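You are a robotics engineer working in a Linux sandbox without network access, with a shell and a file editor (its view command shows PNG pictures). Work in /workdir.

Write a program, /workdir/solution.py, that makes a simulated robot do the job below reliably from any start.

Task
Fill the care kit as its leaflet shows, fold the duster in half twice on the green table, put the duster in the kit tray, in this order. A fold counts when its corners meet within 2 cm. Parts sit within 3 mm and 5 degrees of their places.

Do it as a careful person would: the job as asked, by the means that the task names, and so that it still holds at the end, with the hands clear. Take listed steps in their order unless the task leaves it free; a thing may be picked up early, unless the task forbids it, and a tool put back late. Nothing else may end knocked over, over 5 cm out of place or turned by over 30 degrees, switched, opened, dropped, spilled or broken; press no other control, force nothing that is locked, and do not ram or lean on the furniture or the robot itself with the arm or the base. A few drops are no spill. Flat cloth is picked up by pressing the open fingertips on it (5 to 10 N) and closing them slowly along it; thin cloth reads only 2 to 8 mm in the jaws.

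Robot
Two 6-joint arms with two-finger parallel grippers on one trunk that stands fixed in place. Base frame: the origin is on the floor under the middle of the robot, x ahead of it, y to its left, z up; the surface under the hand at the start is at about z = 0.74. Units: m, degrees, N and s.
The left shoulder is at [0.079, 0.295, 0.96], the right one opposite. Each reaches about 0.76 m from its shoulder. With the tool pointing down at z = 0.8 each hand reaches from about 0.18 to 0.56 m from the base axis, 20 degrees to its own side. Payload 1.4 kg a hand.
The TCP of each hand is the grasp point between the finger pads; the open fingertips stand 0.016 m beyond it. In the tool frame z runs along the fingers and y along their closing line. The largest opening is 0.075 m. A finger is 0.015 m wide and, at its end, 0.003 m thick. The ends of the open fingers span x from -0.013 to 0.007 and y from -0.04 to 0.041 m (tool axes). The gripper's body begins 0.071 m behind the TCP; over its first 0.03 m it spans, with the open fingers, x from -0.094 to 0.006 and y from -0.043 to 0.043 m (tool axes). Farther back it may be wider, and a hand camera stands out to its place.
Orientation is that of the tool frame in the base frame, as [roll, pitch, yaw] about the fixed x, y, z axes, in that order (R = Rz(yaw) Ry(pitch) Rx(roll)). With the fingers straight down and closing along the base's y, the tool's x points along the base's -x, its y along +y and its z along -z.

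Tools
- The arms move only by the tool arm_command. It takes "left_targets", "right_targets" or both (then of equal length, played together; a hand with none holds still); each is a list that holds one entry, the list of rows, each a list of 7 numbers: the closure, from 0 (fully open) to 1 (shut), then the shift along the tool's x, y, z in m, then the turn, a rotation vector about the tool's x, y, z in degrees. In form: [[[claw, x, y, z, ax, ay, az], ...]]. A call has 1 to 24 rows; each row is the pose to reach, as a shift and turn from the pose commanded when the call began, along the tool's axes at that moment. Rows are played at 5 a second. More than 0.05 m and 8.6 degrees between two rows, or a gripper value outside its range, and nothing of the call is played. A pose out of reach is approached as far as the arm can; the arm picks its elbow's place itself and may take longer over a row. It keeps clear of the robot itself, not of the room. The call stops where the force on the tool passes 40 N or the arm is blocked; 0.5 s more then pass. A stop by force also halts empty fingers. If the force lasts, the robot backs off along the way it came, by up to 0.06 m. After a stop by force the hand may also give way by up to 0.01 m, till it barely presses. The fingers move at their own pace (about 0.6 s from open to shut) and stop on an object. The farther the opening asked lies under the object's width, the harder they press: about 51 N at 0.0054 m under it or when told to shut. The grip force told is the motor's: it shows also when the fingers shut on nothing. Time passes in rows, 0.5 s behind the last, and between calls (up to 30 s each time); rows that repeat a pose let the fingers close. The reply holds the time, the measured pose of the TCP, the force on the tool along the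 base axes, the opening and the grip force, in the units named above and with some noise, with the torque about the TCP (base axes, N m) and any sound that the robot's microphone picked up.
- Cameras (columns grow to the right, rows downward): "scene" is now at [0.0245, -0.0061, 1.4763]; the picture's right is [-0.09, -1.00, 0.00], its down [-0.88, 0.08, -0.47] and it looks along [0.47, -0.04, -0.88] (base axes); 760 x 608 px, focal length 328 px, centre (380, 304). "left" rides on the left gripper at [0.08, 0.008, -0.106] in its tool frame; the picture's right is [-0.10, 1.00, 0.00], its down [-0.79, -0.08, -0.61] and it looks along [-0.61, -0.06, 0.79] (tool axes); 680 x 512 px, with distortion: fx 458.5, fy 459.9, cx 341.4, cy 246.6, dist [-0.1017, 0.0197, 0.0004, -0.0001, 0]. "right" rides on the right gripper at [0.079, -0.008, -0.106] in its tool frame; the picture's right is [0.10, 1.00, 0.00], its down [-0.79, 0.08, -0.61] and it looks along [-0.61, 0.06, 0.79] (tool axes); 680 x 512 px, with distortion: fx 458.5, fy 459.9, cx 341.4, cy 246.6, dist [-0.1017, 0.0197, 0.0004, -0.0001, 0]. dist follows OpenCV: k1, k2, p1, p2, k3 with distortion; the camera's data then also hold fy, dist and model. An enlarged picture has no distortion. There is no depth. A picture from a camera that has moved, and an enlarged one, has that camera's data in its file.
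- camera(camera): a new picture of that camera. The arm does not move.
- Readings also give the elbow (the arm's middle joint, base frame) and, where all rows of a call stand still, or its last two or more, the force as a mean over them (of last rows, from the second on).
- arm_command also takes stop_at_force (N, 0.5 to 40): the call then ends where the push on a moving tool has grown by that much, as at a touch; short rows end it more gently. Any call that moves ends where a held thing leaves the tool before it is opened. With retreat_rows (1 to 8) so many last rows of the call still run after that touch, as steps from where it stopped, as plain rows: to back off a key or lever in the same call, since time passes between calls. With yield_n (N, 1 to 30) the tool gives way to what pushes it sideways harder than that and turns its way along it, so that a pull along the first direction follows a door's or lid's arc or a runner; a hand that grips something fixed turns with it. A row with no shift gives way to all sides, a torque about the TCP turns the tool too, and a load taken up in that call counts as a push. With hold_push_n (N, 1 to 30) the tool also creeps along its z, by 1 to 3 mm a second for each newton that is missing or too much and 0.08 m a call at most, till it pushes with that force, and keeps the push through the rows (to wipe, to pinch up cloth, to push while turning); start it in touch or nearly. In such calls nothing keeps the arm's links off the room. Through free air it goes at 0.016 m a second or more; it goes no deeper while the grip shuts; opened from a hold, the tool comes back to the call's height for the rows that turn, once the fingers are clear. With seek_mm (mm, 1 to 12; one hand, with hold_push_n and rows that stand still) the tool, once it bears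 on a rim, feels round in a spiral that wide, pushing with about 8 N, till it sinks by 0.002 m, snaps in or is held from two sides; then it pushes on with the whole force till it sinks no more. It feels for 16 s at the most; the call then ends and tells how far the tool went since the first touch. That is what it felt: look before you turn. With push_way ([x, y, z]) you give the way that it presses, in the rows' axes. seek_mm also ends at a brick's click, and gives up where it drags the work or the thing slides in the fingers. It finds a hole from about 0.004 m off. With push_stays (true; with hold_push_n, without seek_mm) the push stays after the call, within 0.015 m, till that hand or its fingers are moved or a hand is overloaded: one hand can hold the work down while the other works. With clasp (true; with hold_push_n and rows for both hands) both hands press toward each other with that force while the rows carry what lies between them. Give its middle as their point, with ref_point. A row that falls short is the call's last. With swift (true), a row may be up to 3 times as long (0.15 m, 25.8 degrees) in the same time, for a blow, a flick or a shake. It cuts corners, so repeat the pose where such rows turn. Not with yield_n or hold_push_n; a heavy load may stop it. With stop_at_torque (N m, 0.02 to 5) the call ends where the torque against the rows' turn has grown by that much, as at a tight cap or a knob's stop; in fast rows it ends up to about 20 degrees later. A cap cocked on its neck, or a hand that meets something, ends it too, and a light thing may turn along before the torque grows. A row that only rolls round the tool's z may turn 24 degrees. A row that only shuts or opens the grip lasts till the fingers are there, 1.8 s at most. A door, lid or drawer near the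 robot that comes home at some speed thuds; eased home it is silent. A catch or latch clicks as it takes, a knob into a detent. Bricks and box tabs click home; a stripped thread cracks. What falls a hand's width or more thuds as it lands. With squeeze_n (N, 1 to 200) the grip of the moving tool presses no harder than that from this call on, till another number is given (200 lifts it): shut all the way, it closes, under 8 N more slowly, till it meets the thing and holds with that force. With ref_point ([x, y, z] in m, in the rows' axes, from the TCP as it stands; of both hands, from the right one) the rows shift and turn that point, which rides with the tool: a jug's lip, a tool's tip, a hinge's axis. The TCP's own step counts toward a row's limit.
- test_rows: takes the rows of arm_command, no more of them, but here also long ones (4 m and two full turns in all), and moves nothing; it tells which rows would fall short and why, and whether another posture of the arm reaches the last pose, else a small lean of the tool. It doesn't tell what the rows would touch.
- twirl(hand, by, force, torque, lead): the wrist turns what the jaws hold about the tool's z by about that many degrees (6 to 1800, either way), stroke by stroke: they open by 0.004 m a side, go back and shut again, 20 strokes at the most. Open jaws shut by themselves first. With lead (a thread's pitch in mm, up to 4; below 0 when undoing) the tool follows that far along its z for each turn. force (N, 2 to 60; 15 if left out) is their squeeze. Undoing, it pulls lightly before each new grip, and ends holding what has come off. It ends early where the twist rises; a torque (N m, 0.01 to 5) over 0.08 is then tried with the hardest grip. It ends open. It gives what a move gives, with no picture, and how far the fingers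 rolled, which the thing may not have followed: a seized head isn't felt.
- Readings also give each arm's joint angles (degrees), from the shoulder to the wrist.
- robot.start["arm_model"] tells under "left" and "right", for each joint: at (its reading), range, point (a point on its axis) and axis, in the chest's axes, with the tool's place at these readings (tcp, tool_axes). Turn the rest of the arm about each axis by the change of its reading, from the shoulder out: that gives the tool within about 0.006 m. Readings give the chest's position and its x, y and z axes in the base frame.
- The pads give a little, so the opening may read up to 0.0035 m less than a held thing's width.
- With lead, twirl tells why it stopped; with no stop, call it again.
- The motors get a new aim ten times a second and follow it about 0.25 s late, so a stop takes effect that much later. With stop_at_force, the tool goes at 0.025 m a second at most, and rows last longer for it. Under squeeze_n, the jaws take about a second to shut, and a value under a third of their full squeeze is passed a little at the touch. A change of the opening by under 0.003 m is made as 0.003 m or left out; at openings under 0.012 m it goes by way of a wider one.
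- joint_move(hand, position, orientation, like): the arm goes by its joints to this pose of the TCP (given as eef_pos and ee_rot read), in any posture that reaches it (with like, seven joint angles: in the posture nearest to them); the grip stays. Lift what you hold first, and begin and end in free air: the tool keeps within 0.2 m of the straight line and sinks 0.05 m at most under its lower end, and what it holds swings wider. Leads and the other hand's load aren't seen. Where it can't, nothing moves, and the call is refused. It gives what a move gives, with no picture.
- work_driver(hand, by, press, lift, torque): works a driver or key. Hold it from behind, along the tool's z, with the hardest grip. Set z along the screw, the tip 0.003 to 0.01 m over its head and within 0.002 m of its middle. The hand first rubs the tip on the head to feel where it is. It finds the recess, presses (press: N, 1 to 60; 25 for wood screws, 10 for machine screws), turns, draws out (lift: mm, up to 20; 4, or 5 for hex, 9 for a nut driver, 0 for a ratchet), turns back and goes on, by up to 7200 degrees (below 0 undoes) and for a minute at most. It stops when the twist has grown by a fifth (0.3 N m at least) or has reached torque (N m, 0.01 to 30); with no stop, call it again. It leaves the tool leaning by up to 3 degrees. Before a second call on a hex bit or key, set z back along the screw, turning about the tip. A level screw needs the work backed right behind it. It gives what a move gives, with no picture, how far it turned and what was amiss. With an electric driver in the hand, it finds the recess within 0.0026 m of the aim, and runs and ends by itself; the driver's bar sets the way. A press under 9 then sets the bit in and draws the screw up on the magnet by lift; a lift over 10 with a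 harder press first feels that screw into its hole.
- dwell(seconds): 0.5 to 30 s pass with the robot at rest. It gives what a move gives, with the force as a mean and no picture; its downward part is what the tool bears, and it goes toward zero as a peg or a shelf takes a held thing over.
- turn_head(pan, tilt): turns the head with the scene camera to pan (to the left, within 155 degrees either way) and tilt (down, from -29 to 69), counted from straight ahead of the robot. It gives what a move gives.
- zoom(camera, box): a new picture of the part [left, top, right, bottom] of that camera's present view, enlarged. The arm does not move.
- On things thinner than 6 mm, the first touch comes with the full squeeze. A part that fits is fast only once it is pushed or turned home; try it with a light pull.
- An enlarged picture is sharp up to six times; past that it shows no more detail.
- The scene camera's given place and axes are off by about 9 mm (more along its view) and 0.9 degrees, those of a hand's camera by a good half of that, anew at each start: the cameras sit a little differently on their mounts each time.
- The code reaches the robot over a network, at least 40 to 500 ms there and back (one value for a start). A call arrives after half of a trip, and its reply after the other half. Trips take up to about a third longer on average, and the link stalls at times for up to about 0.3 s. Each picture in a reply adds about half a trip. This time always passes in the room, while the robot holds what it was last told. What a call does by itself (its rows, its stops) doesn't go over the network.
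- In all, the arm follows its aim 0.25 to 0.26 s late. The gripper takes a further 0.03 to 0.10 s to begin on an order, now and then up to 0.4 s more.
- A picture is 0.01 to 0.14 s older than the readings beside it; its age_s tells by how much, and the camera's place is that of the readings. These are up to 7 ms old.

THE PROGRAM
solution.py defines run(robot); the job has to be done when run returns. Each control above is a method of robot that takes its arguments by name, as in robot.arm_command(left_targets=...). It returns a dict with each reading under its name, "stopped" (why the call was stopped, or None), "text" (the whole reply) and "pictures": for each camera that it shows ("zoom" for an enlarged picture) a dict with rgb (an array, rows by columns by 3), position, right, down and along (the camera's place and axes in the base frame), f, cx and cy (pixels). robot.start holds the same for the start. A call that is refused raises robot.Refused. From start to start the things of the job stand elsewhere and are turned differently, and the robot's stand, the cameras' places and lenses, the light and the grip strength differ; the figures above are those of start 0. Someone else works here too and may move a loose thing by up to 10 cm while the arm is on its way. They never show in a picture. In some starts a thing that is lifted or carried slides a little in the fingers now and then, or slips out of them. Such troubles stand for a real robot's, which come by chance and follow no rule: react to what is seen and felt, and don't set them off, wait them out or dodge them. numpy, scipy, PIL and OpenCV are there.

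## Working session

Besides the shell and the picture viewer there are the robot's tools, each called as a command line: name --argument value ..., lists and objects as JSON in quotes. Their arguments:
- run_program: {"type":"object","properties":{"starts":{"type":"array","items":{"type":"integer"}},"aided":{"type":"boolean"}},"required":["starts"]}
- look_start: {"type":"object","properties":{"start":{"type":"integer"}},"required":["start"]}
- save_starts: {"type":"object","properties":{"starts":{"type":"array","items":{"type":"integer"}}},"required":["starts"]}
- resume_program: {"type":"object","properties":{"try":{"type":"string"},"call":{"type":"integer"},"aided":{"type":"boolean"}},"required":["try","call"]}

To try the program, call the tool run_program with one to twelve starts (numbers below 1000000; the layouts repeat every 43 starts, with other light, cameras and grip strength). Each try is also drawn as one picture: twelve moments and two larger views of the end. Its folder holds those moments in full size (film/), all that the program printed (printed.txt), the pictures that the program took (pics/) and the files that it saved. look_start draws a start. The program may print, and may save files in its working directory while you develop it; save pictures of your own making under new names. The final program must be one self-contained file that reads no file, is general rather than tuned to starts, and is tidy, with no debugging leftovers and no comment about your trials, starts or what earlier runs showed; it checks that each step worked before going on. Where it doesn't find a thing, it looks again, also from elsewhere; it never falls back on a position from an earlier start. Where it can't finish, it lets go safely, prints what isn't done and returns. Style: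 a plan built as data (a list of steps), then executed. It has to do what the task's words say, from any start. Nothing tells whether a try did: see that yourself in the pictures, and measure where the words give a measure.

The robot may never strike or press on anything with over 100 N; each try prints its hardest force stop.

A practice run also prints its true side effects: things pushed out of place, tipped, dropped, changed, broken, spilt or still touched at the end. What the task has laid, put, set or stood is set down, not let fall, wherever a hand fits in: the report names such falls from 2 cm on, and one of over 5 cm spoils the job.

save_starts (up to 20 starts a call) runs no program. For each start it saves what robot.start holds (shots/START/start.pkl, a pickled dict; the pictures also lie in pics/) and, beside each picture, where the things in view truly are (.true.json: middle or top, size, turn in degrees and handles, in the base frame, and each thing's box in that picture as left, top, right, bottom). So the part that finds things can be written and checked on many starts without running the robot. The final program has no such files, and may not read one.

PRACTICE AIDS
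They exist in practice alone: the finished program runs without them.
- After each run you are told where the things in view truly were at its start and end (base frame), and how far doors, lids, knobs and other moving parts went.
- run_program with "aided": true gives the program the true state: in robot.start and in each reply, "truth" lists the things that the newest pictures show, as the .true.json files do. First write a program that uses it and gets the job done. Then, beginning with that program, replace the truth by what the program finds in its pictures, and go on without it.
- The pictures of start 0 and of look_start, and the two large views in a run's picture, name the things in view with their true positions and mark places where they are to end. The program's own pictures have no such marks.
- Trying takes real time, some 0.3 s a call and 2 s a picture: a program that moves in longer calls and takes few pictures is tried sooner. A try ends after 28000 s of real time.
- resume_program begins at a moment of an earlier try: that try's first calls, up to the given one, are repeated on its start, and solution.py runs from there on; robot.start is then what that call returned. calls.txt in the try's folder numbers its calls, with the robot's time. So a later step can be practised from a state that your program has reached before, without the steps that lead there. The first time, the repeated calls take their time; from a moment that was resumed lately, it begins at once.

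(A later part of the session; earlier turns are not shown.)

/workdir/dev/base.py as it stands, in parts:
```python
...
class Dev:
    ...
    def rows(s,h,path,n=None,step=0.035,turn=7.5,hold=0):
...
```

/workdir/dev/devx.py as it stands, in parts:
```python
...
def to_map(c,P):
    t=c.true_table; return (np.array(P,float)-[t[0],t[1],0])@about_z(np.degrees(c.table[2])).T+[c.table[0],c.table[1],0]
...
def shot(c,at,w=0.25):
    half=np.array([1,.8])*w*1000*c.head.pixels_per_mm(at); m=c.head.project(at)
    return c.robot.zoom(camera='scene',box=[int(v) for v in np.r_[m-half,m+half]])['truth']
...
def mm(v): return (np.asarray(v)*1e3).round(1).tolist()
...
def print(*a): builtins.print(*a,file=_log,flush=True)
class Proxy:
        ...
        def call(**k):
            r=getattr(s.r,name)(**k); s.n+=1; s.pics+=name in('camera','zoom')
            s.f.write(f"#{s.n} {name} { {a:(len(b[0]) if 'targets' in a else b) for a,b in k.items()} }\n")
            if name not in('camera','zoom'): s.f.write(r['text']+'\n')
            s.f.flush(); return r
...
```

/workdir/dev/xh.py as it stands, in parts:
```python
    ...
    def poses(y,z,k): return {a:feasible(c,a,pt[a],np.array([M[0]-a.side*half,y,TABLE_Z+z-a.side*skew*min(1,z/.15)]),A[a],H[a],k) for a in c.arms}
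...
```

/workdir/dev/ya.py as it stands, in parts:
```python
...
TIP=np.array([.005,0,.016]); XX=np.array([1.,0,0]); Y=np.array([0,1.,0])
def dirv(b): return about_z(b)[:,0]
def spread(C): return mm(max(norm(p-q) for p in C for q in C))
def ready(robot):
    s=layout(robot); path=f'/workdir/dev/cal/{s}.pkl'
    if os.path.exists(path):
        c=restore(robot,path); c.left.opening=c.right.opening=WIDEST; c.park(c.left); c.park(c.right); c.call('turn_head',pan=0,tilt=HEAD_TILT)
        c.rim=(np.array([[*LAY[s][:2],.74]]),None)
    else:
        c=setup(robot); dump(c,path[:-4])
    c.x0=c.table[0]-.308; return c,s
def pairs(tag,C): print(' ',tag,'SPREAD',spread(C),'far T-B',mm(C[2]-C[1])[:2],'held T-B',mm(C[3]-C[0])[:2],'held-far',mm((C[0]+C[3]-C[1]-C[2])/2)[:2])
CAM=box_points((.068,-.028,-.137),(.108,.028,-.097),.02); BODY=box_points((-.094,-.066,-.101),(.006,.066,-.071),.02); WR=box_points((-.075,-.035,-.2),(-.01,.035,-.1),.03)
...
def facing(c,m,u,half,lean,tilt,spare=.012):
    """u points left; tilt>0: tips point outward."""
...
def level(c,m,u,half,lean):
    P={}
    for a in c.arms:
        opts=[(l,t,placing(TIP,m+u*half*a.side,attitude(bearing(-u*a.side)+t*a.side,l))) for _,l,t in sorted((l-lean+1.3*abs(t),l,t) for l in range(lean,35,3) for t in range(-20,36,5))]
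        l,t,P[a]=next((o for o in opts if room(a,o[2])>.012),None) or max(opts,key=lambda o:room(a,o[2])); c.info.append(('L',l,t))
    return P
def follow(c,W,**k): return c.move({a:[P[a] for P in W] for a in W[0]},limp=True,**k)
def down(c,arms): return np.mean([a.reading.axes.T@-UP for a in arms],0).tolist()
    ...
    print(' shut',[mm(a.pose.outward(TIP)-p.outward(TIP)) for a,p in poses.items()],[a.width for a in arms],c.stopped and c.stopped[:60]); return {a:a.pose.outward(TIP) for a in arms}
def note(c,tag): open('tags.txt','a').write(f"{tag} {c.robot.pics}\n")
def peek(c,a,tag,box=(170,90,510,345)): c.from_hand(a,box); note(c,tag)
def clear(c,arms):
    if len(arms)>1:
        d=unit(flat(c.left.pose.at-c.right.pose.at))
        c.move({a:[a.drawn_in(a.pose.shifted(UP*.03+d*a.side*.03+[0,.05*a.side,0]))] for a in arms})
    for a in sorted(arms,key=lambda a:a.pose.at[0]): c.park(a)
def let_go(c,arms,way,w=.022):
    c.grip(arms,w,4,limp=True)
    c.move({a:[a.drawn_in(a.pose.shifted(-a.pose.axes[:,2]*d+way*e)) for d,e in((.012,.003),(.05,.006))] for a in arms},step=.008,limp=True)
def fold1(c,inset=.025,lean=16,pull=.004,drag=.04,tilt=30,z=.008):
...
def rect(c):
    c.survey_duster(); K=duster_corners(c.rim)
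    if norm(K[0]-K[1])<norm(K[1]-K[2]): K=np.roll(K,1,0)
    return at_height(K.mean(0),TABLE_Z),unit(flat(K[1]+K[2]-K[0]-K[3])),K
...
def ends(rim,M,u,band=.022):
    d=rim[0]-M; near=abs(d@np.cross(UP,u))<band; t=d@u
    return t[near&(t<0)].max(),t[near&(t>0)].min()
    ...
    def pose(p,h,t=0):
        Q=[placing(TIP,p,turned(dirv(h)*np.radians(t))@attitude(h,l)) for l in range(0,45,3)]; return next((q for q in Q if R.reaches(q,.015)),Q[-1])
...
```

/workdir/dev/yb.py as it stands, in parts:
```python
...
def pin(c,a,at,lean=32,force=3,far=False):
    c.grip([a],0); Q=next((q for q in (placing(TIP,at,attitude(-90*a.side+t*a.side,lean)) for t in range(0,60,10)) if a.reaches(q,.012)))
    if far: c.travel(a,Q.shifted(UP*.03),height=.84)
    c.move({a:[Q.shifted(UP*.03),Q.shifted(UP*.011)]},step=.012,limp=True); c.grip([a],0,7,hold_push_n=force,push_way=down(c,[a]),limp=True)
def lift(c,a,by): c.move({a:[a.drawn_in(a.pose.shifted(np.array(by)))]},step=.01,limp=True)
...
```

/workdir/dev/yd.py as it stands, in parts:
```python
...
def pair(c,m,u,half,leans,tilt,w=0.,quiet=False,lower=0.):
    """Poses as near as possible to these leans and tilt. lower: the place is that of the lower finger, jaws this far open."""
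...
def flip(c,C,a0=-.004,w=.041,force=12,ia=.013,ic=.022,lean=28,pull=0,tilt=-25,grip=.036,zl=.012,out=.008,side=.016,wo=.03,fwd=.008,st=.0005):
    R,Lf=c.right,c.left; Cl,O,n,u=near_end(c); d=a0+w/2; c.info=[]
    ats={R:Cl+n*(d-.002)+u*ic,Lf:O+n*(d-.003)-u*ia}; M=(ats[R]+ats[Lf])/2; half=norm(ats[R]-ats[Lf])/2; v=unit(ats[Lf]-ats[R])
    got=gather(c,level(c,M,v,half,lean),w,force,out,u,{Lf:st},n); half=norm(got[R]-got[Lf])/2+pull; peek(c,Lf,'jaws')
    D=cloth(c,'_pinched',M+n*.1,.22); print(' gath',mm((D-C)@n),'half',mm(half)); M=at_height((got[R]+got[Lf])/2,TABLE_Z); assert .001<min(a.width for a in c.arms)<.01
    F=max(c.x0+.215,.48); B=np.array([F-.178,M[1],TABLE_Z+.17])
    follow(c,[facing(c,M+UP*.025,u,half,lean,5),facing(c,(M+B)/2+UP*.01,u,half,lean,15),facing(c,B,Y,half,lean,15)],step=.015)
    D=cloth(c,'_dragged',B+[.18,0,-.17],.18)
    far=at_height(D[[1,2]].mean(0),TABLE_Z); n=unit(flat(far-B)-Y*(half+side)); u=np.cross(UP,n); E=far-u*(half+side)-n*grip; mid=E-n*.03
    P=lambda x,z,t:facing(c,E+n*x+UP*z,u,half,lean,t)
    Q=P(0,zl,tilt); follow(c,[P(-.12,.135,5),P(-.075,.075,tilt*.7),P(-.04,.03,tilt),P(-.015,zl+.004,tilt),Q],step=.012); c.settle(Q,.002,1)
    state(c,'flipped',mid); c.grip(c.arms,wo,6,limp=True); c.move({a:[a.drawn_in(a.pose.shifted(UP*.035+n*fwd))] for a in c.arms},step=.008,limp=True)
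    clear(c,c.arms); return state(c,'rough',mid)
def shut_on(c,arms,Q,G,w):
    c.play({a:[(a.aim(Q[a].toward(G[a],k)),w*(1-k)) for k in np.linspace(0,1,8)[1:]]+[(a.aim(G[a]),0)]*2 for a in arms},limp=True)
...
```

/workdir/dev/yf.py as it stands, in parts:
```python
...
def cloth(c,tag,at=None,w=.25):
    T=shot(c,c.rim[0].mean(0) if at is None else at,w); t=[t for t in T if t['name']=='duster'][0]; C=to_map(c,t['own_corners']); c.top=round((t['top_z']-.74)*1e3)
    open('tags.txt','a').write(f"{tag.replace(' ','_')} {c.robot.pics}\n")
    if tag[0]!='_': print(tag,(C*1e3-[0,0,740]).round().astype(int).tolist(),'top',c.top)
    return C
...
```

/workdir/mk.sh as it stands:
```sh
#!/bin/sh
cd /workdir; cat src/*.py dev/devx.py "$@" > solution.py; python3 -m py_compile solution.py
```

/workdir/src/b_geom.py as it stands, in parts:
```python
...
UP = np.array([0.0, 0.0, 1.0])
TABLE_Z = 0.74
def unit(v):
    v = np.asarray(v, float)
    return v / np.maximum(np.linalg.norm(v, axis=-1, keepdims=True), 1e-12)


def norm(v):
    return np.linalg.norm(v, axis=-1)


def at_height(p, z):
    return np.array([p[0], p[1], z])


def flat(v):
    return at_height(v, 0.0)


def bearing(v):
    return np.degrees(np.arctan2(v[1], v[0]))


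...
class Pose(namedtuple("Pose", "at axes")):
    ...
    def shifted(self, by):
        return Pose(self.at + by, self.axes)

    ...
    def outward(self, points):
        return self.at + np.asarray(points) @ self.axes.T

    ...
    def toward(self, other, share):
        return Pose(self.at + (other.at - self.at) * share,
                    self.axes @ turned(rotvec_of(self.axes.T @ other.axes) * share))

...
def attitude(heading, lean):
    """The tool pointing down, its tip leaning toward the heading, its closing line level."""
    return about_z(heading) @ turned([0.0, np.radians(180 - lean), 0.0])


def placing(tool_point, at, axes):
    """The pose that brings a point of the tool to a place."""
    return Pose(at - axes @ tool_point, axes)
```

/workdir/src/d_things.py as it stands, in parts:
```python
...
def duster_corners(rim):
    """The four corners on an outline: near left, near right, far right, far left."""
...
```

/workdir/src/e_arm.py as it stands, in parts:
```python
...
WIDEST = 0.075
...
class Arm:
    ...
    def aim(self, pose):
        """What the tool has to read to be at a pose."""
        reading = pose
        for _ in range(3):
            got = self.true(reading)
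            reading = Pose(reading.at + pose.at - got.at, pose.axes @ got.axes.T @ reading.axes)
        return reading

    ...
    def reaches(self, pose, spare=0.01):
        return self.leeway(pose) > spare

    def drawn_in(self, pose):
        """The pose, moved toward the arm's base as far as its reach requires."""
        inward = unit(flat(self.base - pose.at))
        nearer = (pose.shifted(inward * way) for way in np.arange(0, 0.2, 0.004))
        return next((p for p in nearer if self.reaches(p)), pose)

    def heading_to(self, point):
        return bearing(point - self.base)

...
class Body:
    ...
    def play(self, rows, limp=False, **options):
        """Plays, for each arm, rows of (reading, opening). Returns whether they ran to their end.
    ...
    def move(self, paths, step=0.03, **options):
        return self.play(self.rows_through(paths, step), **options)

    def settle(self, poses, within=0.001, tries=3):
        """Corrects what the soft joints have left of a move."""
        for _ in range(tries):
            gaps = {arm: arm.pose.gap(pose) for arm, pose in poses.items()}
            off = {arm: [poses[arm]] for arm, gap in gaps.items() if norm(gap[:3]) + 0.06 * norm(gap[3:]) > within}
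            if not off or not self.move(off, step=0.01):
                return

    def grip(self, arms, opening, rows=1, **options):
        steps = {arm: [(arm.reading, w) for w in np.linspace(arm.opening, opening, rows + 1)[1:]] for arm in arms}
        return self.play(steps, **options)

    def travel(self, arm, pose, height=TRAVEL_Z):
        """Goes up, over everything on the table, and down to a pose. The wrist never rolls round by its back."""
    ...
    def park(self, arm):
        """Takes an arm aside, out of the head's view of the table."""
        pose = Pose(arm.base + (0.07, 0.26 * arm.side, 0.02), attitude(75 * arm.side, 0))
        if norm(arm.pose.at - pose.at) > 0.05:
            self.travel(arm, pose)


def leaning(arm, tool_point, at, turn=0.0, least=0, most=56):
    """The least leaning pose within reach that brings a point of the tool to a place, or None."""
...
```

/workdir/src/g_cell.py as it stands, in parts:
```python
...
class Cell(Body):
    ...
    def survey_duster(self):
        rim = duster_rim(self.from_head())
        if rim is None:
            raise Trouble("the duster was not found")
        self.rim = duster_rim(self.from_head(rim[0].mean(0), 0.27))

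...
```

View /workdir/pics/m.png

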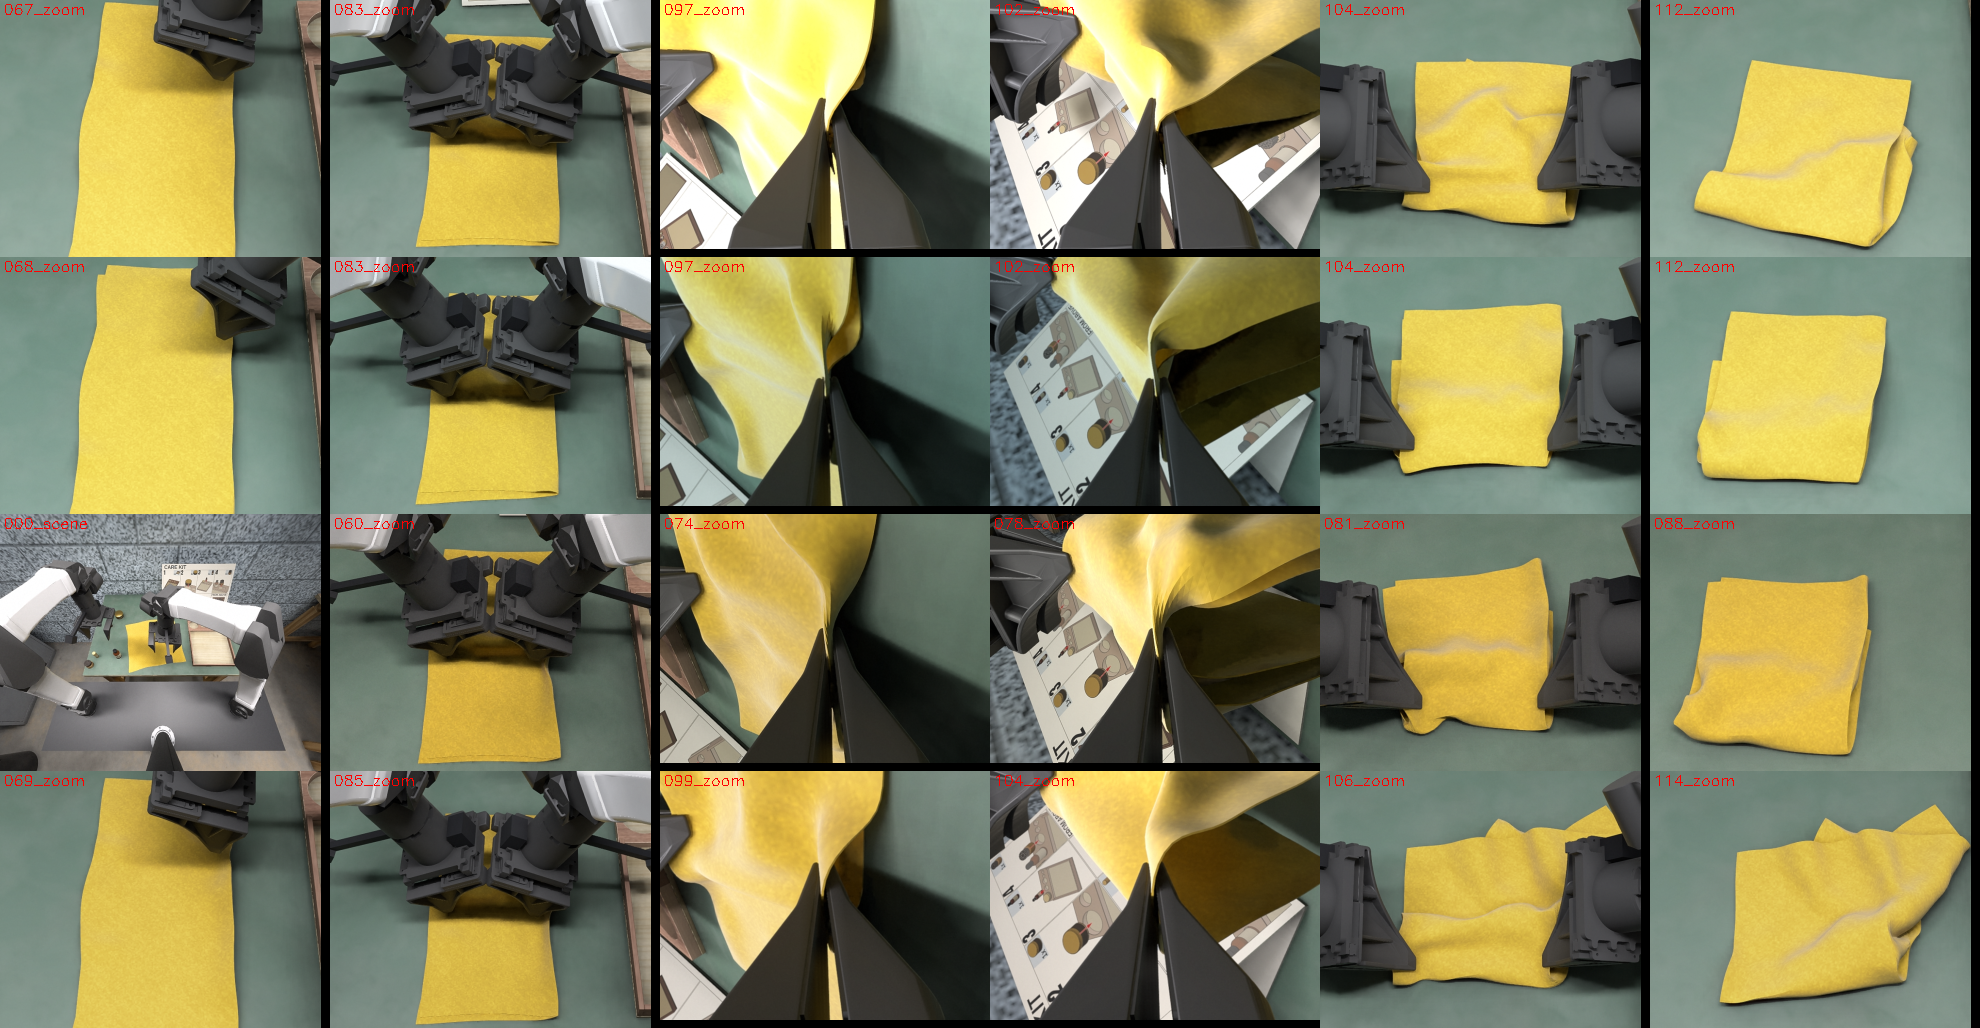

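```bash
cd /workdir; for r in 034 036 037 038 039; do for d in runs/${r}_start*; do echo "== ${d#runs/}"; grep -i "^VAR\|gath\|SPREAD" $d/log.txt | sed 's/SPREAD/S/; s/far T-B/f/; s/held T-B/h/; s/held-far/h-f/' | cut -c1-110 | grep -v "dragged\|open S\|scooped\|put S\|slid" | head -5; done; done | tr -d ',' | head -130
```

```text
== 034_start0
VAR {'mode': 'flip'}
 gath [-30.1 40.8 39.8 -29.1] w 0.003 0.0027
  over S 109.7 far B-T [8.0 -0.9] near B-T [3.0 1.1] near-far [-69.9 20.8]
  laid S 72.7 far B-T [8.0 -0.9] near B-T [1.0 1.0] near-far [-64.3 -12.1]
  END S 75.3 far B-T [7.0 -0.9] near B-T [2.0 1.0] near-far [-70.4 -7.2]
== 034_start20
VAR {'mode': 'spring' 'w': 0.056 'force': 15}
 gath [-15.7 22.2 29.9 -16.7] w 0.0107 0.0027
  over S 114.0 far B-T [-114.0 2.5] near B-T [1.0 5.0] near-far [42.4 -11.7]
  laid S 125.1 far B-T [-125.0 4.6] near B-T [1.0 2.0] near-far [51.0 -0.2]
  END S 130.2 far B-T [-130.0 7.6] near B-T [1.0 3.0] near-far [45.5 -1.2]
== 034_start26
VAR {'mode': 'unpinch'}
 gath [-28.0 32.9 37.0 -28.9] w 0.0026 0.0024
  over S 102.2 far B-T [-53.3 23.4] near B-T [11.0 2.1] near-far [65.0 2.7]
  laid S 86.0 far B-T [-56.1 13.4] near B-T [11.0 2.1] near-far [52.5 4.6]
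  END S 109.4 far B-T [-55.3 23.4] near B-T [48.0 4.5] near-far [57.5 1.6]
== 034_start28
VAR {}
 gath [-34.5 33.6 29.9 -32.5] w 0.0034
  wall S 255.4 far B-T [5.0 5.0] near B-T [35.0 2.9] near-far [-207.2 -112.7]
== 034_start30
VAR {'mode': 'flip' 'w': 0.044 'force': 18 'm': 0.003}
 gath [-14.9 17.6 23.1 -17.9] w 0.0024 0.002
  over S 148.6 far B-T [11.0 3.1] near B-T [-2.0 1.0] near-far [-116.6 8.3]
  laid S 125.9 far B-T [11.0 3.1] near B-T [-6.0 -0.0] near-far [-101.5 0.9]
  END S 117.3 far B-T [11.0 3.1] near B-T [2.0 8.0] near-far [-110.6 9.8]
== 034_start8
VAR {'mode': 'flip' 'w': 0.056 'force': 15}
 gath [-15.5 24.9 30.0 -17.4] w 0.0036 0.0024
  over S 126.1 far B-T [15.0 1.9] near B-T [-3.0 -1.0] near-far [-97.0 -9.0]
  laid S 104.6 far B-T [15.0 1.9] near B-T [-2.0 -1.0] near-far [-78.6 -10.1]
  END S 109.2 far B-T [15.0 1.9] near B-T [0.0 1.0] near-far [-99.6 -20.0]
== 036_start0
VAR {} {}
 gath [31.8 -1.1 -3.2 23.8]
  over S 129.8 f [-1.1 3.0] h [2.1 -8.0] h-f [-78.2 -17.8]
  laid S 42.9 f [-1.1 3.0] h [3.1 -7.9] h-f [-34.1 5.9]
  END S 34.7 f [-1.1 3.0] h [18.1 -7.7] h-f [20.1 21.8]
== 036_start20
VAR {'sweep': 'direct' 'ts': 15 'zs': 0.008} {'pin': True 'gap': -0.001}
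 gath [31.7 -3.9 -5.9 25.9]
  over S 123.9 f [0.0 5.0] h [-0.0 -6.0] h-f [-83.0 7.9]
  laid S 31.8 f [0.0 5.0] h [1.0 -7.0] h-f [-29.5 2.1]
  END S 23.2 f [0.0 5.0] h [5.0 7.0] h-f [17.5 -0.1]
== 036_start26
VAR {'sweep': 'direct' 'ts': 0} {'reach': 0.035}
 gath [24.1 0.9 0.0 17.2]
  over S 148.3 f [-10.8 -20.1] h [12.0 -3.9] h-f [47.5 96.5]
  laid S 56.2 f [-10.8 -21.1] h [14.0 -1.8] h-f [-43.6 13.0]
  END S 122.5 f [23.2 -18.7] h [3.1 -10.0] h-f [-86.6 52.6]
== 036_start28
VAR {'zs': 0.003 'ts': -45} {'gap': -0.001 'theta': 48}
 gath [34.3 -2.9 -3.8 29.4]
  over S 123.1 f [3.0 2.0] h [-0.0 -6.0] h-f [-85.5 -5.9]
  laid S 32.6 f [3.0 2.0] h [-1.0 -7.0] h-f [-30.0 3.5]
  END S 33.9 f [3.0 3.0] h [14.0 -8.0] h-f [23.5 4.5]
== 036_start30
VAR {'zs': 0.009} {'pin': True 'reach': 0.035 'theta': 48}
 gath [35.7 -1.9 -2.8 28.7]
  over S 184.0 f [2.0 1.0] h [56.3 106.3] h-f [-110.1 -62.2]
  laid S 133.4 f [2.0 1.0] h [88.6 69.5] h-f [-68.3 -34.4]
  END S 115.0 f [3.0 0.0] h [111.0 6.7] h-f [-58.0 3.6]
== 036_start8
VAR {'ts': 0 'ws': 0 'zs': 0.006} {'pin': True}
 gath [32.2 -6.0 -7.0 24.3]
  over S 136.1 f [-6.0 5.0] h [6.0 -6.0] h-f [-89.0 -0.0]
  laid S 34.7 f [-6.0 5.0] h [7.0 -6.0] h-f [-26.5 0.6]
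  END S 34.9 f [-7.0 4.0] h [18.0 -4.1] h-f [21.5 -4.1]
== 037_start11
VAR {} {}
 gath [20.3 -11.6 -16.6 9.3]
  laid S 50.6 f [6.0 -1.1] h [2.0 3.0] h-f [-38.9 14.3]
  END S 69.4 f [7.0 -3.1] h [24.0 2.8] h-f [-53.5 -5.6]
== 037_start14
VAR {'ws': 0.012} {'force': 7}
 gath [25.2 -6.3 -14.3 21.8]
  laid S 344.4 f [73.1 309.0] h [125.1 189.0] h-f [-69.0 -51.0]
  END S 328.1 f [94.1 301.0] h [132.0 147.0] h-f [-24.0 -74.0]
== 037_start22
VAR {'tilt': -20 'ts': -20} {'frac': 0.65}
 gath [13.5 0.0 0.0 12.4]
  laid S 317.1 f [7.0 -1.1] h [3.0 -1.0] h-f [-311.9 10.7]
  END S 312.8 f [-1.0 -2.0] h [32.4 29.6] h-f [-295.0 42.5]
== 037_start3
VAR {'tilt': 10 'ts': 20 'zs': 0.005} {'w': 0.065}
 gath [0.6 0.1 -0.9 -0.2]
  laid S 324.1 f [3.0 2.0] h [1.1 -8.0] h-f [-320.2 31.7]
  END S 324.5 f [3.0 1.0] h [1.0 -7.0] h-f [-320.3 34.7]
== 037_start33
VAR {'again': 0.006} {'w': 0.038}
 gath [19.8 -13.5 -15.6 16.0]
  laid S 56.0 f [3.1 6.0] h [0.9 -8.0] h-f [-52.0 -0.5]
  swept S 28.1 f [3.0 5.0] h [-3.1 -10.0] h-f [-8.1 -13.4]
  END S 28.7 f [6.0 2.9] h [-8.0 -4.9] h-f [-13.1 -9.9]
== 037_start9
VAR {'zs': 0.005} {'w': 0.055}
 gath [0.0 0.0 0.0 0.0]
  laid S 396.2 f [128.8 257.6] h [63.9 171.8] h-f [-284.3 105.0]
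  END S 403.6 f [117.3 294.5] h [63.9 168.8] h-f [-292.8 105.9]
== 038_start0
VAR {} {}
 gath [20.9 -14.0 -21.6 15.9]
  laid S 49.7 f [-3.1 4.9] h [0.3 -15.0] h-f [-39.4 -3.7]
  END S 76.8 f [-4.1 3.9] h [25.7 15.4] h-f [-50.4 -34.4]
  TRAY S 137.8 f [-4.9 -6.1] h [45.9 4.8] h-f [63.3 -107.9]
== 038_start10
VAR {} {'w': 0.055}
 gath [16.1 -9.9 -12.9 13.1]
  laid S 55.8 f [2.0 2.0] h [3.0 -1.0] h-f [-52.5 3.2]
  END S 14.3 f [1.0 2.0] h [2.0 1.0] h-f [-0.4 -8.5]
  TRAY S 23.4 f [4.0 2.0] h [-8.0 6.9] h-f [5.1 -13.5]
== 038_start14
VAR {} {'w': 0.038}
 gath [31.2 -6.6 -9.5 29.1]
  laid S 45.2 f [0.0 0.0] h [2.0 -4.0] h-f [-43.0 0.0]
  END S 22.0 f [1.0 1.0] h [8.0 -14.0] h-f [6.5 -7.5]
  TRAY S 234.8 f [1.0 -0.0] h [-23.0 20.0] h-f [180.0 -125.1]
== 038_start22
VAR {} {'w': 0.065}
 gath [21.3 -6.9 -14.3 19.1]
  laid S 57.4 f [-6.8 13.1] h [8.8 -17.1] h-f [-48.1 -4.4]
  END S 36.2 f [-0.9 11.0] h [20.8 -15.3] h-f [11.8 -15.1]
  TRAY S 255.6 f [2.1 12.0] h [0.2 17.0] h-f [189.1 -158.8]
== 038_start29
VAR {'direct': True 'ts': -15 'zs': 0.006} {'frac': 0.65}
 gath [21.1 -9.9 -14.0 17.0]
  laid S 48.5 f [1.0 -1.0] h [0.0 -2.0] h-f [-45.6 6.0]
  END S 53.0 f [4.0 0.0] h [0.0 0.0] h-f [-48.8 -13.6]
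```

```bash
cd /workdir
cat > dev/yg.py <<'E'
def cloth(c,tag,at=None,w=.25):
    T=shot(c,c.rim[0].mean(0) if at is None else at,w); t=[t for t in T if t['name']=='duster'][0]; C=to_map(c,t['own_corners']); c.top=round((t['top_z']-.74)*1e3)
    open('tags.txt','a').write(f"{tag.replace(' ','_')} {c.robot.pics}\n")
    if tag[0]!='_': print(tag,(C*1e3-[0,0,740]).round().astype(int).tolist(),'top',c.top)
    return C
def ints(v): return str((np.asarray(v)*1e3).round().astype(int).tolist()).replace(' ','')
def state(c,tag,at,w=.15):
    D=cloth(c,'_'+tag,at,w); print(' ',tag,'top',c.top,'S',spread(D),ints((D-D.mean(0))[:,:2 if np.ptp(D[:,2])<.004 else 3])); return D
def spin(c,way=1,offset=15,r=.10,force=3,stretch=.002,rows=22,gy=.015):
    M,u,K=rect(c); u=u*np.sign(-u[1]*way); h=bearing(u); G=np.array([np.clip(.43,c.x0+.18,c.x0+.225),max(0.,c.table[1]+gy),TABLE_Z])
    def at(k): return {a:M+(G-M)*[min(1,1.5*k),np.clip(2*k-1,0,1),0]-way*a.side*dirv(h*(1-k)-offset*way)*(r+stretch*k) for a in c.arms}
    def path(k):
        P={}
        for a,p in at(k).items():
            head=.45*a.heading_to(p)-.55*90*a.side
            P[a]=next((q for q in (placing(TIP,p,attitude(head-(head-a.heading_to(p))*max(0,l-34)/14,l)) for l in range(22,45)) if a.reaches(q,.015)),placing(TIP,p,attitude(a.heading_to(p),44)))
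        return P
    P=path(0); c.grip(c.arms,0)
    for a,p in P.items(): c.travel(a,p.shifted(UP*.03),height=.84)
    c.move({a:[p.shifted(UP*.006)] for a,p in P.items()},step=.01); pw=down(c,c.arms)
    c.grip(list(P),0,7,hold_push_n=force,push_way=pw); dz={a:(a.pose.outward(TIP)-P[a].outward(TIP))[2] for a in P}
    W=[path(k) for k in np.linspace(0,1,rows+1)[1:]]; W+=W[-1:]*2
    c.play({a:[(a.aim(w[a].shifted(UP*dz[a])),0) for w in W] for a in P},limp=True,hold_push_n=force,push_way=pw)
    c.move({a:[a.pose.shifted(UP*.04)] for a in P},step=.01); clear(c,list(P))
    C=cloth(c,'_turned',G); print('spun',c.stopped,'GAPS',ints((C[3]-C[0])[:2]),ints((C[2]-C[1])[:2]),'angle',round(bearing(way*(C[1]+C[2]-C[0]-C[3])))); return C
def pinch(c,poses,ws,force):
    for a,p in poses.items(): c.grip([a],ws[a]); c.travel(a,p.shifted(-p.axes[:,2]*.04),height=.84)
    low={a:p.shifted(UP*.007) for a,p in poses.items()}
    c.move({a:[p] for a,p in low.items()},step=.01); c.settle(low); rows={}
    for a,w in ws.items():
        n=min(14,int(w/.0032)); rows[a]=[(a.reading,x) for x in [w]*(22-n)+list(np.linspace(w,0,n+1)[1:])+[0]*2]
    c.play(rows,limp=True,hold_push_n=force,push_way=down(c,list(poses)))
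    print(' shut',[ints(a.pose.outward(TIP)-p.outward(TIP)) for a,p in poses.items()],[a.width for a in poses],c.stopped and c.stopped[:60]); return {a:a.pose.outward(TIP) for a in poses}
def sloppy(c,C,wc=.037,wo=.075,force=9,ic=.022,io=.018,lean=29,drag=.04,tilt=30,z=.008,pull=.002):
    R,Lf=c.right,c.left; c.info=[]; c.survey_duster()
    n=unit(flat(C[0]+C[3]-C[1]-C[2])); u=np.cross(UP,n); M=at_height(C.mean(0)+u*.08,TABLE_Z); t0,t1=ends(c.rim,M,u,.035); t0+=io; t1-=ic; M=M+u*(t0+t1)/2; half=(t1-t0)/2
    got=pinch(c,level(c,M,u,half,lean),{Lf:wc,R:wo},force); D=cloth(c,'_pinched',M,.2); print(' gath',ints(abs((D-C)@n)))
    half=norm(got[R]-got[Lf])/2+pull; M=at_height((got[R]+got[Lf])/2,TABLE_Z)
    end=np.array([max(.36,c.x0+.07),M[1],TABLE_Z+z]); top=end+XX*(.165+drag)+UP*(.175-z)
    follow(c,[{a:a.pose.shifted(UP*.03) for a in c.arms},facing(c,(M+UP*.175)*.7+top*.3,u,half,lean,0),facing(c,top,Y,half,lean,12)],step=.02)
    follow(c,[facing(c,m,Y,half,lean,t) for m,t in (((top+end+XX*.02)/2-UP*drag*.2,tilt*.6),(end+XX*.02+UP*.006,tilt),(end,tilt))],step=.012)
    let_go(c,c.arms,-XX); clear(c,c.arms); return state(c,'sloppy',end+XX*.06)
def square(c):
    c.survey_duster(); K=duster_corners(c.rim); return at_height(K.mean(0),TABLE_Z),K
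def twist(c,a,M,G,by,force=3):
    c.grip([a],WIDEST); n=int(max(abs(by)/5,norm(G-M)/.006,4))
    W=[leaning(a,TIP,M+(G-M)*k,by*(k-.5),most=44) for k in np.linspace(0,1,n+1)]
    W=[leaning(a,TIP,M+(G-M)*k,by*(k-.5)+a.heading_to(M)-a.heading_to(M+(G-M)*k),most=44) for k in np.linspace(0,1,n+1)]
    c.travel(a,W[0].shifted(UP*.04),height=.84); c.move({a:[W[0].shifted(UP*.009)]},step=.008); pw=down(c,[a])
    c.grip([a],WIDEST,7,hold_push_n=force,push_way=pw); dz=(a.pose.outward(TIP)-M)[2]
    c.play({a:[(a.aim(w.shifted(UP*dz)),WIDEST) for w in W[1:]+W[-1:]*2]},limp=True,hold_push_n=force,push_way=pw)
    c.move({a:[a.pose.shifted(UP*.045)]},step=.01); c.park(a)
def near_edge(c):
    M,K=square(c); d=c.rim[0]-M; pts=c.rim[0][(d[:,0]<-.03)&(abs(d[:,1]+.01)<.05)]; k=np.polyfit(pts[:,1],pts[:,0],1); u=unit(np.array([k[0],1,0])); n=np.cross(u,UP)
    E=np.array([np.polyval(k,M[1]),M[1],TABLE_Z]); t0,t1=ends(c.rim,E+n*.02,u,.012); return E+u*t0,u,n,t1-t0,M
def rehang(c,C,reach=.026,w=.05,tilt=50,ib=.024,sep=.105,rise=.06,leans=(34,34),gap=.001,pinned=True,drag=.03,H=.172,pull=.001,again=True):
    R,Lf=c.right,c.left; O,u,n,L,M=near_edge(c); print('  edge',ints(O[:2]),round(bearing(u))-90,mm(L)); c.info=[]; half=sep/2; E=O+u*(ib+half)
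    Q=pair(c,E+n*reach+UP*gap,u,half,leans,tilt,lower=w); G=pair(c,E+n*(reach+.002)+UP*.006,u,half,leans,c.info[-1][1])
    def enter(a,Q,G):
        O=Q.shifted(-n*(reach+.014)); c.grip([a],w,limp=True); c.travel(a,O.shifted(UP*.04),height=.84)
        c.move({a:[O.shifted(UP*.003)]},step=.02,limp=True); c.settle({a:O},tries=2); peek(c,a,'at'+a.name[0],(130,60,550,376))
        c.move({a:[Q,Q]},step=.006,limp=True); print(' in',ints(a.pose.at-Q.at),c.stopped and c.stopped[:50]); peek(c,a,'in'+a.name[0],(130,60,550,376))
        shut_on(c,[a],{a:Q},{a:G},w); peek(c,a,'on'+a.name[0],(130,60,550,376))
    if pinned: pin(c,Lf,O+n*.04+u*.135,32,far=True)
    enter(R,Q[R],G[R])
    if pinned: lift(c,Lf,UP*.04+Y*.05)
    sag=.135-np.sqrt(.135**2-rise**2); c.move({R:[G[R].shifted(UP*rise/2+(u+n*.5)*sag/4),G[R].shifted(UP*rise+(u+n*.5)*sag)]},step=.01,limp=True); state(c,'ramp',M)
    enter(Lf,Q[Lf].shifted(u*sag*.25),G[Lf].shifted(u*sag*.25+UP*.006)); state(c,'held',M); print('  ',[a.width for a in c.arms],c.info)
    M=E+n*reach; half+=pull; P=lambda m,t:pair(c,m,Y,half,leans,t); k=XX
    def hang(M,end,tag,first):
        c.info=[]; top=at_height(end+k*(.145+drag),TABLE_Z+H)
        follow(c,[P(at_height(M+n*.015,first),40),P(at_height(M+n*.05,.84),25),P(at_height(M+n*.09,.74+H),8),P(top,8)],step=.015); c.call('dwell',seconds=.5)
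        state(c,'hang'+tag,top-UP*.08,.2)
        follow(c,[P((top+end+k*.02)/2-UP*drag*.2,27),P(end+k*.02+UP*.006,40),P(end,45)],step=.012); state(c,'laid'+tag,end+k*.06)
    end=np.array([max(.37,c.x0+.08),M[1],TABLE_Z+.008]); hang(M,end,'1',.74+rise)
    if again: hang(end,end,'2',.775)
    Q={a:a.pose for a in c.arms}; w=.036; O={a:p.shifted(p.axes[:,1]*np.sign(p.axes[2,1])*w*.42) for a,p in Q.items()}
    c.play({a:[(a.aim(Q[a].toward(O[a],s)),w*s) for s in(.25,.5,.75,1,1)] for a in Q},limp=True); state(c,'open',end+k*.06)
    c.move({a:[a.drawn_in(p.shifted(-XX*d+UP*e)) for d,e in((.02,.002),(.04,.006),(.05,.04))] for a,p in O.items()},step=.008,limp=True)
    clear(c,c.arms); return state(c,'END',end+k*.06)
def fold2(c,C,S={},**o):
    C=sloppy(c,C,**S); M,K=square(c); G=np.array([max(.44,c.x0+.14),M[1],TABLE_Z]); twist(c,c.left,M,G,92); C=state(c,'twisted',G)
    a=bearing(near_edge(c)[1])-90; print('  off by',round(a))
    if abs(a)>7: M,K=square(c); twist(c,c.left,M,G,-a*1.1); C=state(c,'twisted',G)
    rehang(c,C,**o)
E
cat > dev/y1.py <<'E'
def experiment(robot):
    c,s=ready(robot); fold1(c); C=spin(c,-1)
    J={0:{},10:dict(rise=.08),14:dict(pinned=False),28:dict(S=dict(wc=.075)),29:dict(rise=.04,ib=.03),8:dict(reach=.032)}[s]; print('VAR',J)
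    fold2(c,C,**J)
E
./mk.sh dev/ya.py dev/yb.py dev/yd.py dev/yg.py dev/y1.py
```

```text
(no output)
```

run_program --starts '[0,10,14,28,29,8]' --aided true

```text
start 0: the program ran to its end; ended at 230 s after 114 calls; force stops 0; side effects: none; picture: runs/047_start0/film.png
truly, at the start (base frame, m): polish tin middle [0.356, 0.335, 0.755], turned 120.0 degrees; oil bottle middle [0.445, 0.283, 0.779], turned 68.0 degrees; buffing brush middle [0.637, 0.288, 0.759], turned 42.0 degrees; filler stick middle [0.701, 0.227, 0.765], turned -64.0 degrees; filler stick middle [0.264, 0.264, 0.765], turned -78.0 degrees; duster middle [0.423, 0.032, 0.74], its own corners [[0.253, 0.196, 0.741], [0.262, -0.128, 0.741], [0.585, -0.125, 0.741], [0.576, 0.198, 0.741]], 100% lying open; green table top [0.535, -0.02, 0.74], turned -90.0 degrees; kit tray top [0.389, -0.286, 0.745], turned -90.0 degrees; kit tray middle [0.43, -0.286, 0.753], turned -90.0 degrees
truly, at the end (base frame, m): polish tin middle [0.356, 0.335, 0.755], turned 120.0 degrees; oil bottle middle [0.445, 0.283, 0.779], turned 68.0 degrees; buffing brush middle [0.637, 0.288, 0.759], turned 42.0 degrees; filler stick middle [0.701, 0.227, 0.765], turned -64.0 degrees; filler stick middle [0.264, 0.264, 0.765], turned -78.0 degrees; duster middle [0.437, -0.054, 0.75], its own corners [[0.493, 0.093, 0.741], [0.519, -0.111, 0.742], [0.523, -0.096, 0.741], [0.513, 0.035, 0.741]], 36% lying open; green table top [0.535, -0.02, 0.74], turned -90.0 degrees; kit tray top [0.389, -0.286, 0.745], turned -90.0 degrees

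start 10: the program ran to its end; ended at 227 s after 116 calls; force stops 0; side effects: none; picture: runs/047_start10/film.png
truly, at the start (base frame, m): polish tin middle [0.428, 0.342, 0.755], turned -80.0 degrees; oil bottle middle [0.648, 0.422, 0.779], turned -50.0 degrees; buffing brush middle [0.514, 0.308, 0.759], turned -131.0 degrees; filler stick middle [0.561, 0.388, 0.765], turned 73.0 degrees; filler stick middle [0.338, 0.396, 0.765], turned 82.0 degrees; duster middle [0.489, 0.084, 0.74], its own corners [[0.312, 0.242, 0.741], [0.333, -0.081, 0.741], [0.655, -0.067, 0.741], [0.635, 0.256, 0.741]], 100% lying open; green table top [0.585, 0.03, 0.74], turned -90.0 degrees; kit tray top [0.439, -0.236, 0.745], turned -90.0 degrees; kit tray middle [0.48, -0.236, 0.753], turned -90.0 degrees
truly, at the end (base frame, m): polish tin middle [0.428, 0.342, 0.755], turned -80.0 degrees; oil bottle middle [0.648, 0.422, 0.779], turned -50.0 degrees; buffing brush middle [0.514, 0.308, 0.759], turned -131.0 degrees; filler stick middle [0.561, 0.388, 0.765], turned 73.0 degrees; filler stick middle [0.338, 0.396, 0.765], turned 82.0 degrees; duster middle [0.429, 0.041, 0.746], its own corners [[0.466, 0.151, 0.741], [0.505, 0.122, 0.741], [0.555, 0.07, 0.741], [0.5, 0.089, 0.743]], 32% lying open; green table top [0.585, 0.03, 0.74], turned -90.0 degrees; kit tray top [0.439, -0.236, 0.745], turned -90.0 degrees

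start 14: the program ran to its end; ended at 224 s after 118 calls; force stops 0; side effects: none; picture: runs/047_start14/film.png
truly, at the start (base frame, m): polish tin middle [0.423, 0.418, 0.755], turned 28.0 degrees; oil bottle middle [0.679, 0.383, 0.779], turned -144.0 degrees; buffing brush middle [0.544, 0.39, 0.759], turned 39.0 degrees; filler stick middle [0.738, 0.304, 0.765], turned 170.0 degrees; filler stick middle [0.523, 0.318, 0.765], turned 159.0 degrees; duster middle [0.537, 0.109, 0.74], its own corners [[0.358, 0.264, 0.741], [0.383, -0.058, 0.741], [0.705, -0.04, 0.741], [0.68, 0.282, 0.741]], 100% lying open; green table top [0.635, 0.03, 0.74], turned -90.0 degrees; kit tray top [0.489, -0.236, 0.745], turned -90.0 degrees; kit tray middle [0.53, -0.236, 0.753], turned -90.0 degrees
truly, at the end (base frame, m): polish tin middle [0.423, 0.418, 0.755], turned 28.0 degrees; oil bottle middle [0.679, 0.383, 0.779], turned -144.0 degrees; buffing brush middle [0.544, 0.39, 0.759], turned 39.0 degrees; filler stick middle [0.738, 0.304, 0.765], turned 170.0 degrees; filler stick middle [0.523, 0.318, 0.765], turned 159.0 degrees; duster middle [0.444, 0.029, 0.749], its own corners [[0.455, 0.169, 0.741], [0.441, 0.065, 0.741], [0.559, 0.005, 0.741], [0.551, 0.022, 0.759]], 35% lying open; green table top [0.635, 0.03, 0.74], turned -90.0 degrees; kit tray top [0.489, -0.236, 0.745], turned -90.0 degrees

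start 28: the program ran to its end; ended at 224 s after 113 calls; force stops 0; side effects: none; picture: runs/047_start28/film.png
truly, at the start (base frame, m): polish tin middle [0.632, 0.287, 0.755], turned 166.0 degrees; oil bottle middle [0.336, 0.251, 0.779], turned -75.0 degrees; buffing brush middle [0.282, 0.401, 0.759], turned -177.0 degrees; filler stick middle [0.551, 0.331, 0.765], turned 133.0 degrees; filler stick middle [0.334, 0.373, 0.765], turned -18.0 degrees; duster middle [0.435, 0.049, 0.74], its own corners [[0.238, 0.181, 0.741], [0.303, -0.136, 0.741], [0.621, -0.077, 0.741], [0.556, 0.239, 0.741]], 100% lying open; green table top [0.535, -0.02, 0.74], turned -90.0 degrees; kit tray top [0.389, -0.286, 0.745], turned -90.0 degrees; kit tray middle [0.43, -0.286, 0.753], turned -90.0 degrees
truly, at the end (base frame, m): polish tin middle [0.632, 0.287, 0.755], turned 166.0 degrees; oil bottle middle [0.336, 0.251, 0.779], turned -75.0 degrees; buffing brush middle [0.282, 0.401, 0.759], turned -177.0 degrees; filler stick middle [0.551, 0.331, 0.765], turned 133.0 degrees; filler stick middle [0.334, 0.373, 0.765], turned -18.0 degrees; duster middle [0.394, -0.01, 0.745], its own corners [[0.453, 0.094, 0.741], [0.486, 0.045, 0.741], [0.505, 0.019, 0.741], [0.459, 0.058, 0.743]], 30% lying open; green table top [0.535, -0.02, 0.74], turned -90.0 degrees; kit tray top [0.389, -0.286, 0.745], turned -90.0 degrees

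start 29: the program ran to its end; ended at 248 s after 123 calls; force stops 0; side effects: ck oil on the floor; picture: runs/047_start29/film.png
truly, at the start (base frame, m): polish tin middle [0.556, 0.252, 0.755], turned -106.0 degrees; oil bottle middle [0.402, 0.236, 0.779], turned -160.0 degrees; buffing brush middle [0.468, 0.302, 0.759], turned -52.0 degrees; filler stick middle [0.468, 0.389, 0.765], turned -61.0 degrees; filler stick middle [0.609, 0.331, 0.765], turned 7.0 degrees; duster middle [0.549, 0.019, 0.74], its own corners [[0.373, 0.178, 0.741], [0.391, -0.145, 0.741], [0.714, -0.133, 0.741], [0.696, 0.189, 0.741]], 100% lying open; green table top [0.635, -0.02, 0.74], turned -90.0 degrees; kit tray top [0.489, -0.286, 0.745], turned -90.0 degrees; kit tray middle [0.53, -0.286, 0.753], turned -90.0 degrees
truly, at the end (base frame, m): polish tin middle [0.556, 0.252, 0.755], turned -106.0 degrees; oil bottle middle [0.43, 0.271, 0.017], turned -60.0 degrees; buffing brush middle [0.468, 0.302, 0.759], turned -52.0 degrees; filler stick middle [0.468, 0.389, 0.765], turned -61.0 degrees; filler stick middle [0.609, 0.331, 0.765], turned 7.0 degrees; duster middle [0.503, 0.056, 0.752], its own corners [[0.612, 0.17, 0.741], [0.487, 0.092, 0.746], [0.567, 0.026, 0.741], [0.547, 0.021, 0.742]], 26% lying open; green table top [0.635, -0.02, 0.74], turned -90.0 degrees; kit tray top [0.489, -0.286, 0.745], turned -90.0 degrees

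start 8: the program ran to its end; ended at 243 s after 114 calls; force stops 0; side effects: none; picture: runs/047_start8/film.png
truly, at the start (base frame, m): polish tin middle [0.301, 0.248, 0.755], turned 179.0 degrees; oil bottle middle [0.621, 0.328, 0.779], turned 78.0 degrees; buffing brush middle [0.386, 0.275, 0.759], turned 40.0 degrees; filler stick middle [0.478, 0.333, 0.765], turned -32.0 degrees; filler stick middle [0.456, 0.285, 0.765], turned -167.0 degrees; duster middle [0.434, 0.024, 0.74], its own corners [[0.269, 0.193, 0.741], [0.268, -0.131, 0.741], [0.591, -0.137, 0.741], [0.592, 0.186, 0.741]], 100% lying open; green table top [0.535, -0.02, 0.74], turned -90.0 degrees; kit tray top [0.389, -0.286, 0.745], turned -90.0 degrees; kit tray middle [0.43, -0.286, 0.753], turned -90.0 degrees
truly, at the end (base frame, m): polish tin middle [0.301, 0.248, 0.755], turned 179.0 degrees; oil bottle middle [0.621, 0.328, 0.779], turned 78.0 degrees; buffing brush middle [0.386, 0.275, 0.759], turned 40.0 degrees; filler stick middle [0.478, 0.333, 0.765], turned -32.0 degrees; filler stick middle [0.456, 0.285, 0.765], turned -167.0 degrees; duster middle [0.434, -0.035, 0.75], its own corners [[0.421, 0.135, 0.741], [0.524, -0.078, 0.741], [0.533, -0.088, 0.741], [0.429, 0.107, 0.742]], 38% lying open; green table top [0.535, -0.02, 0.74], turned -90.0 degrees; kit tray top [0.389, -0.286, 0.745], turned -90.0 degrees
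```

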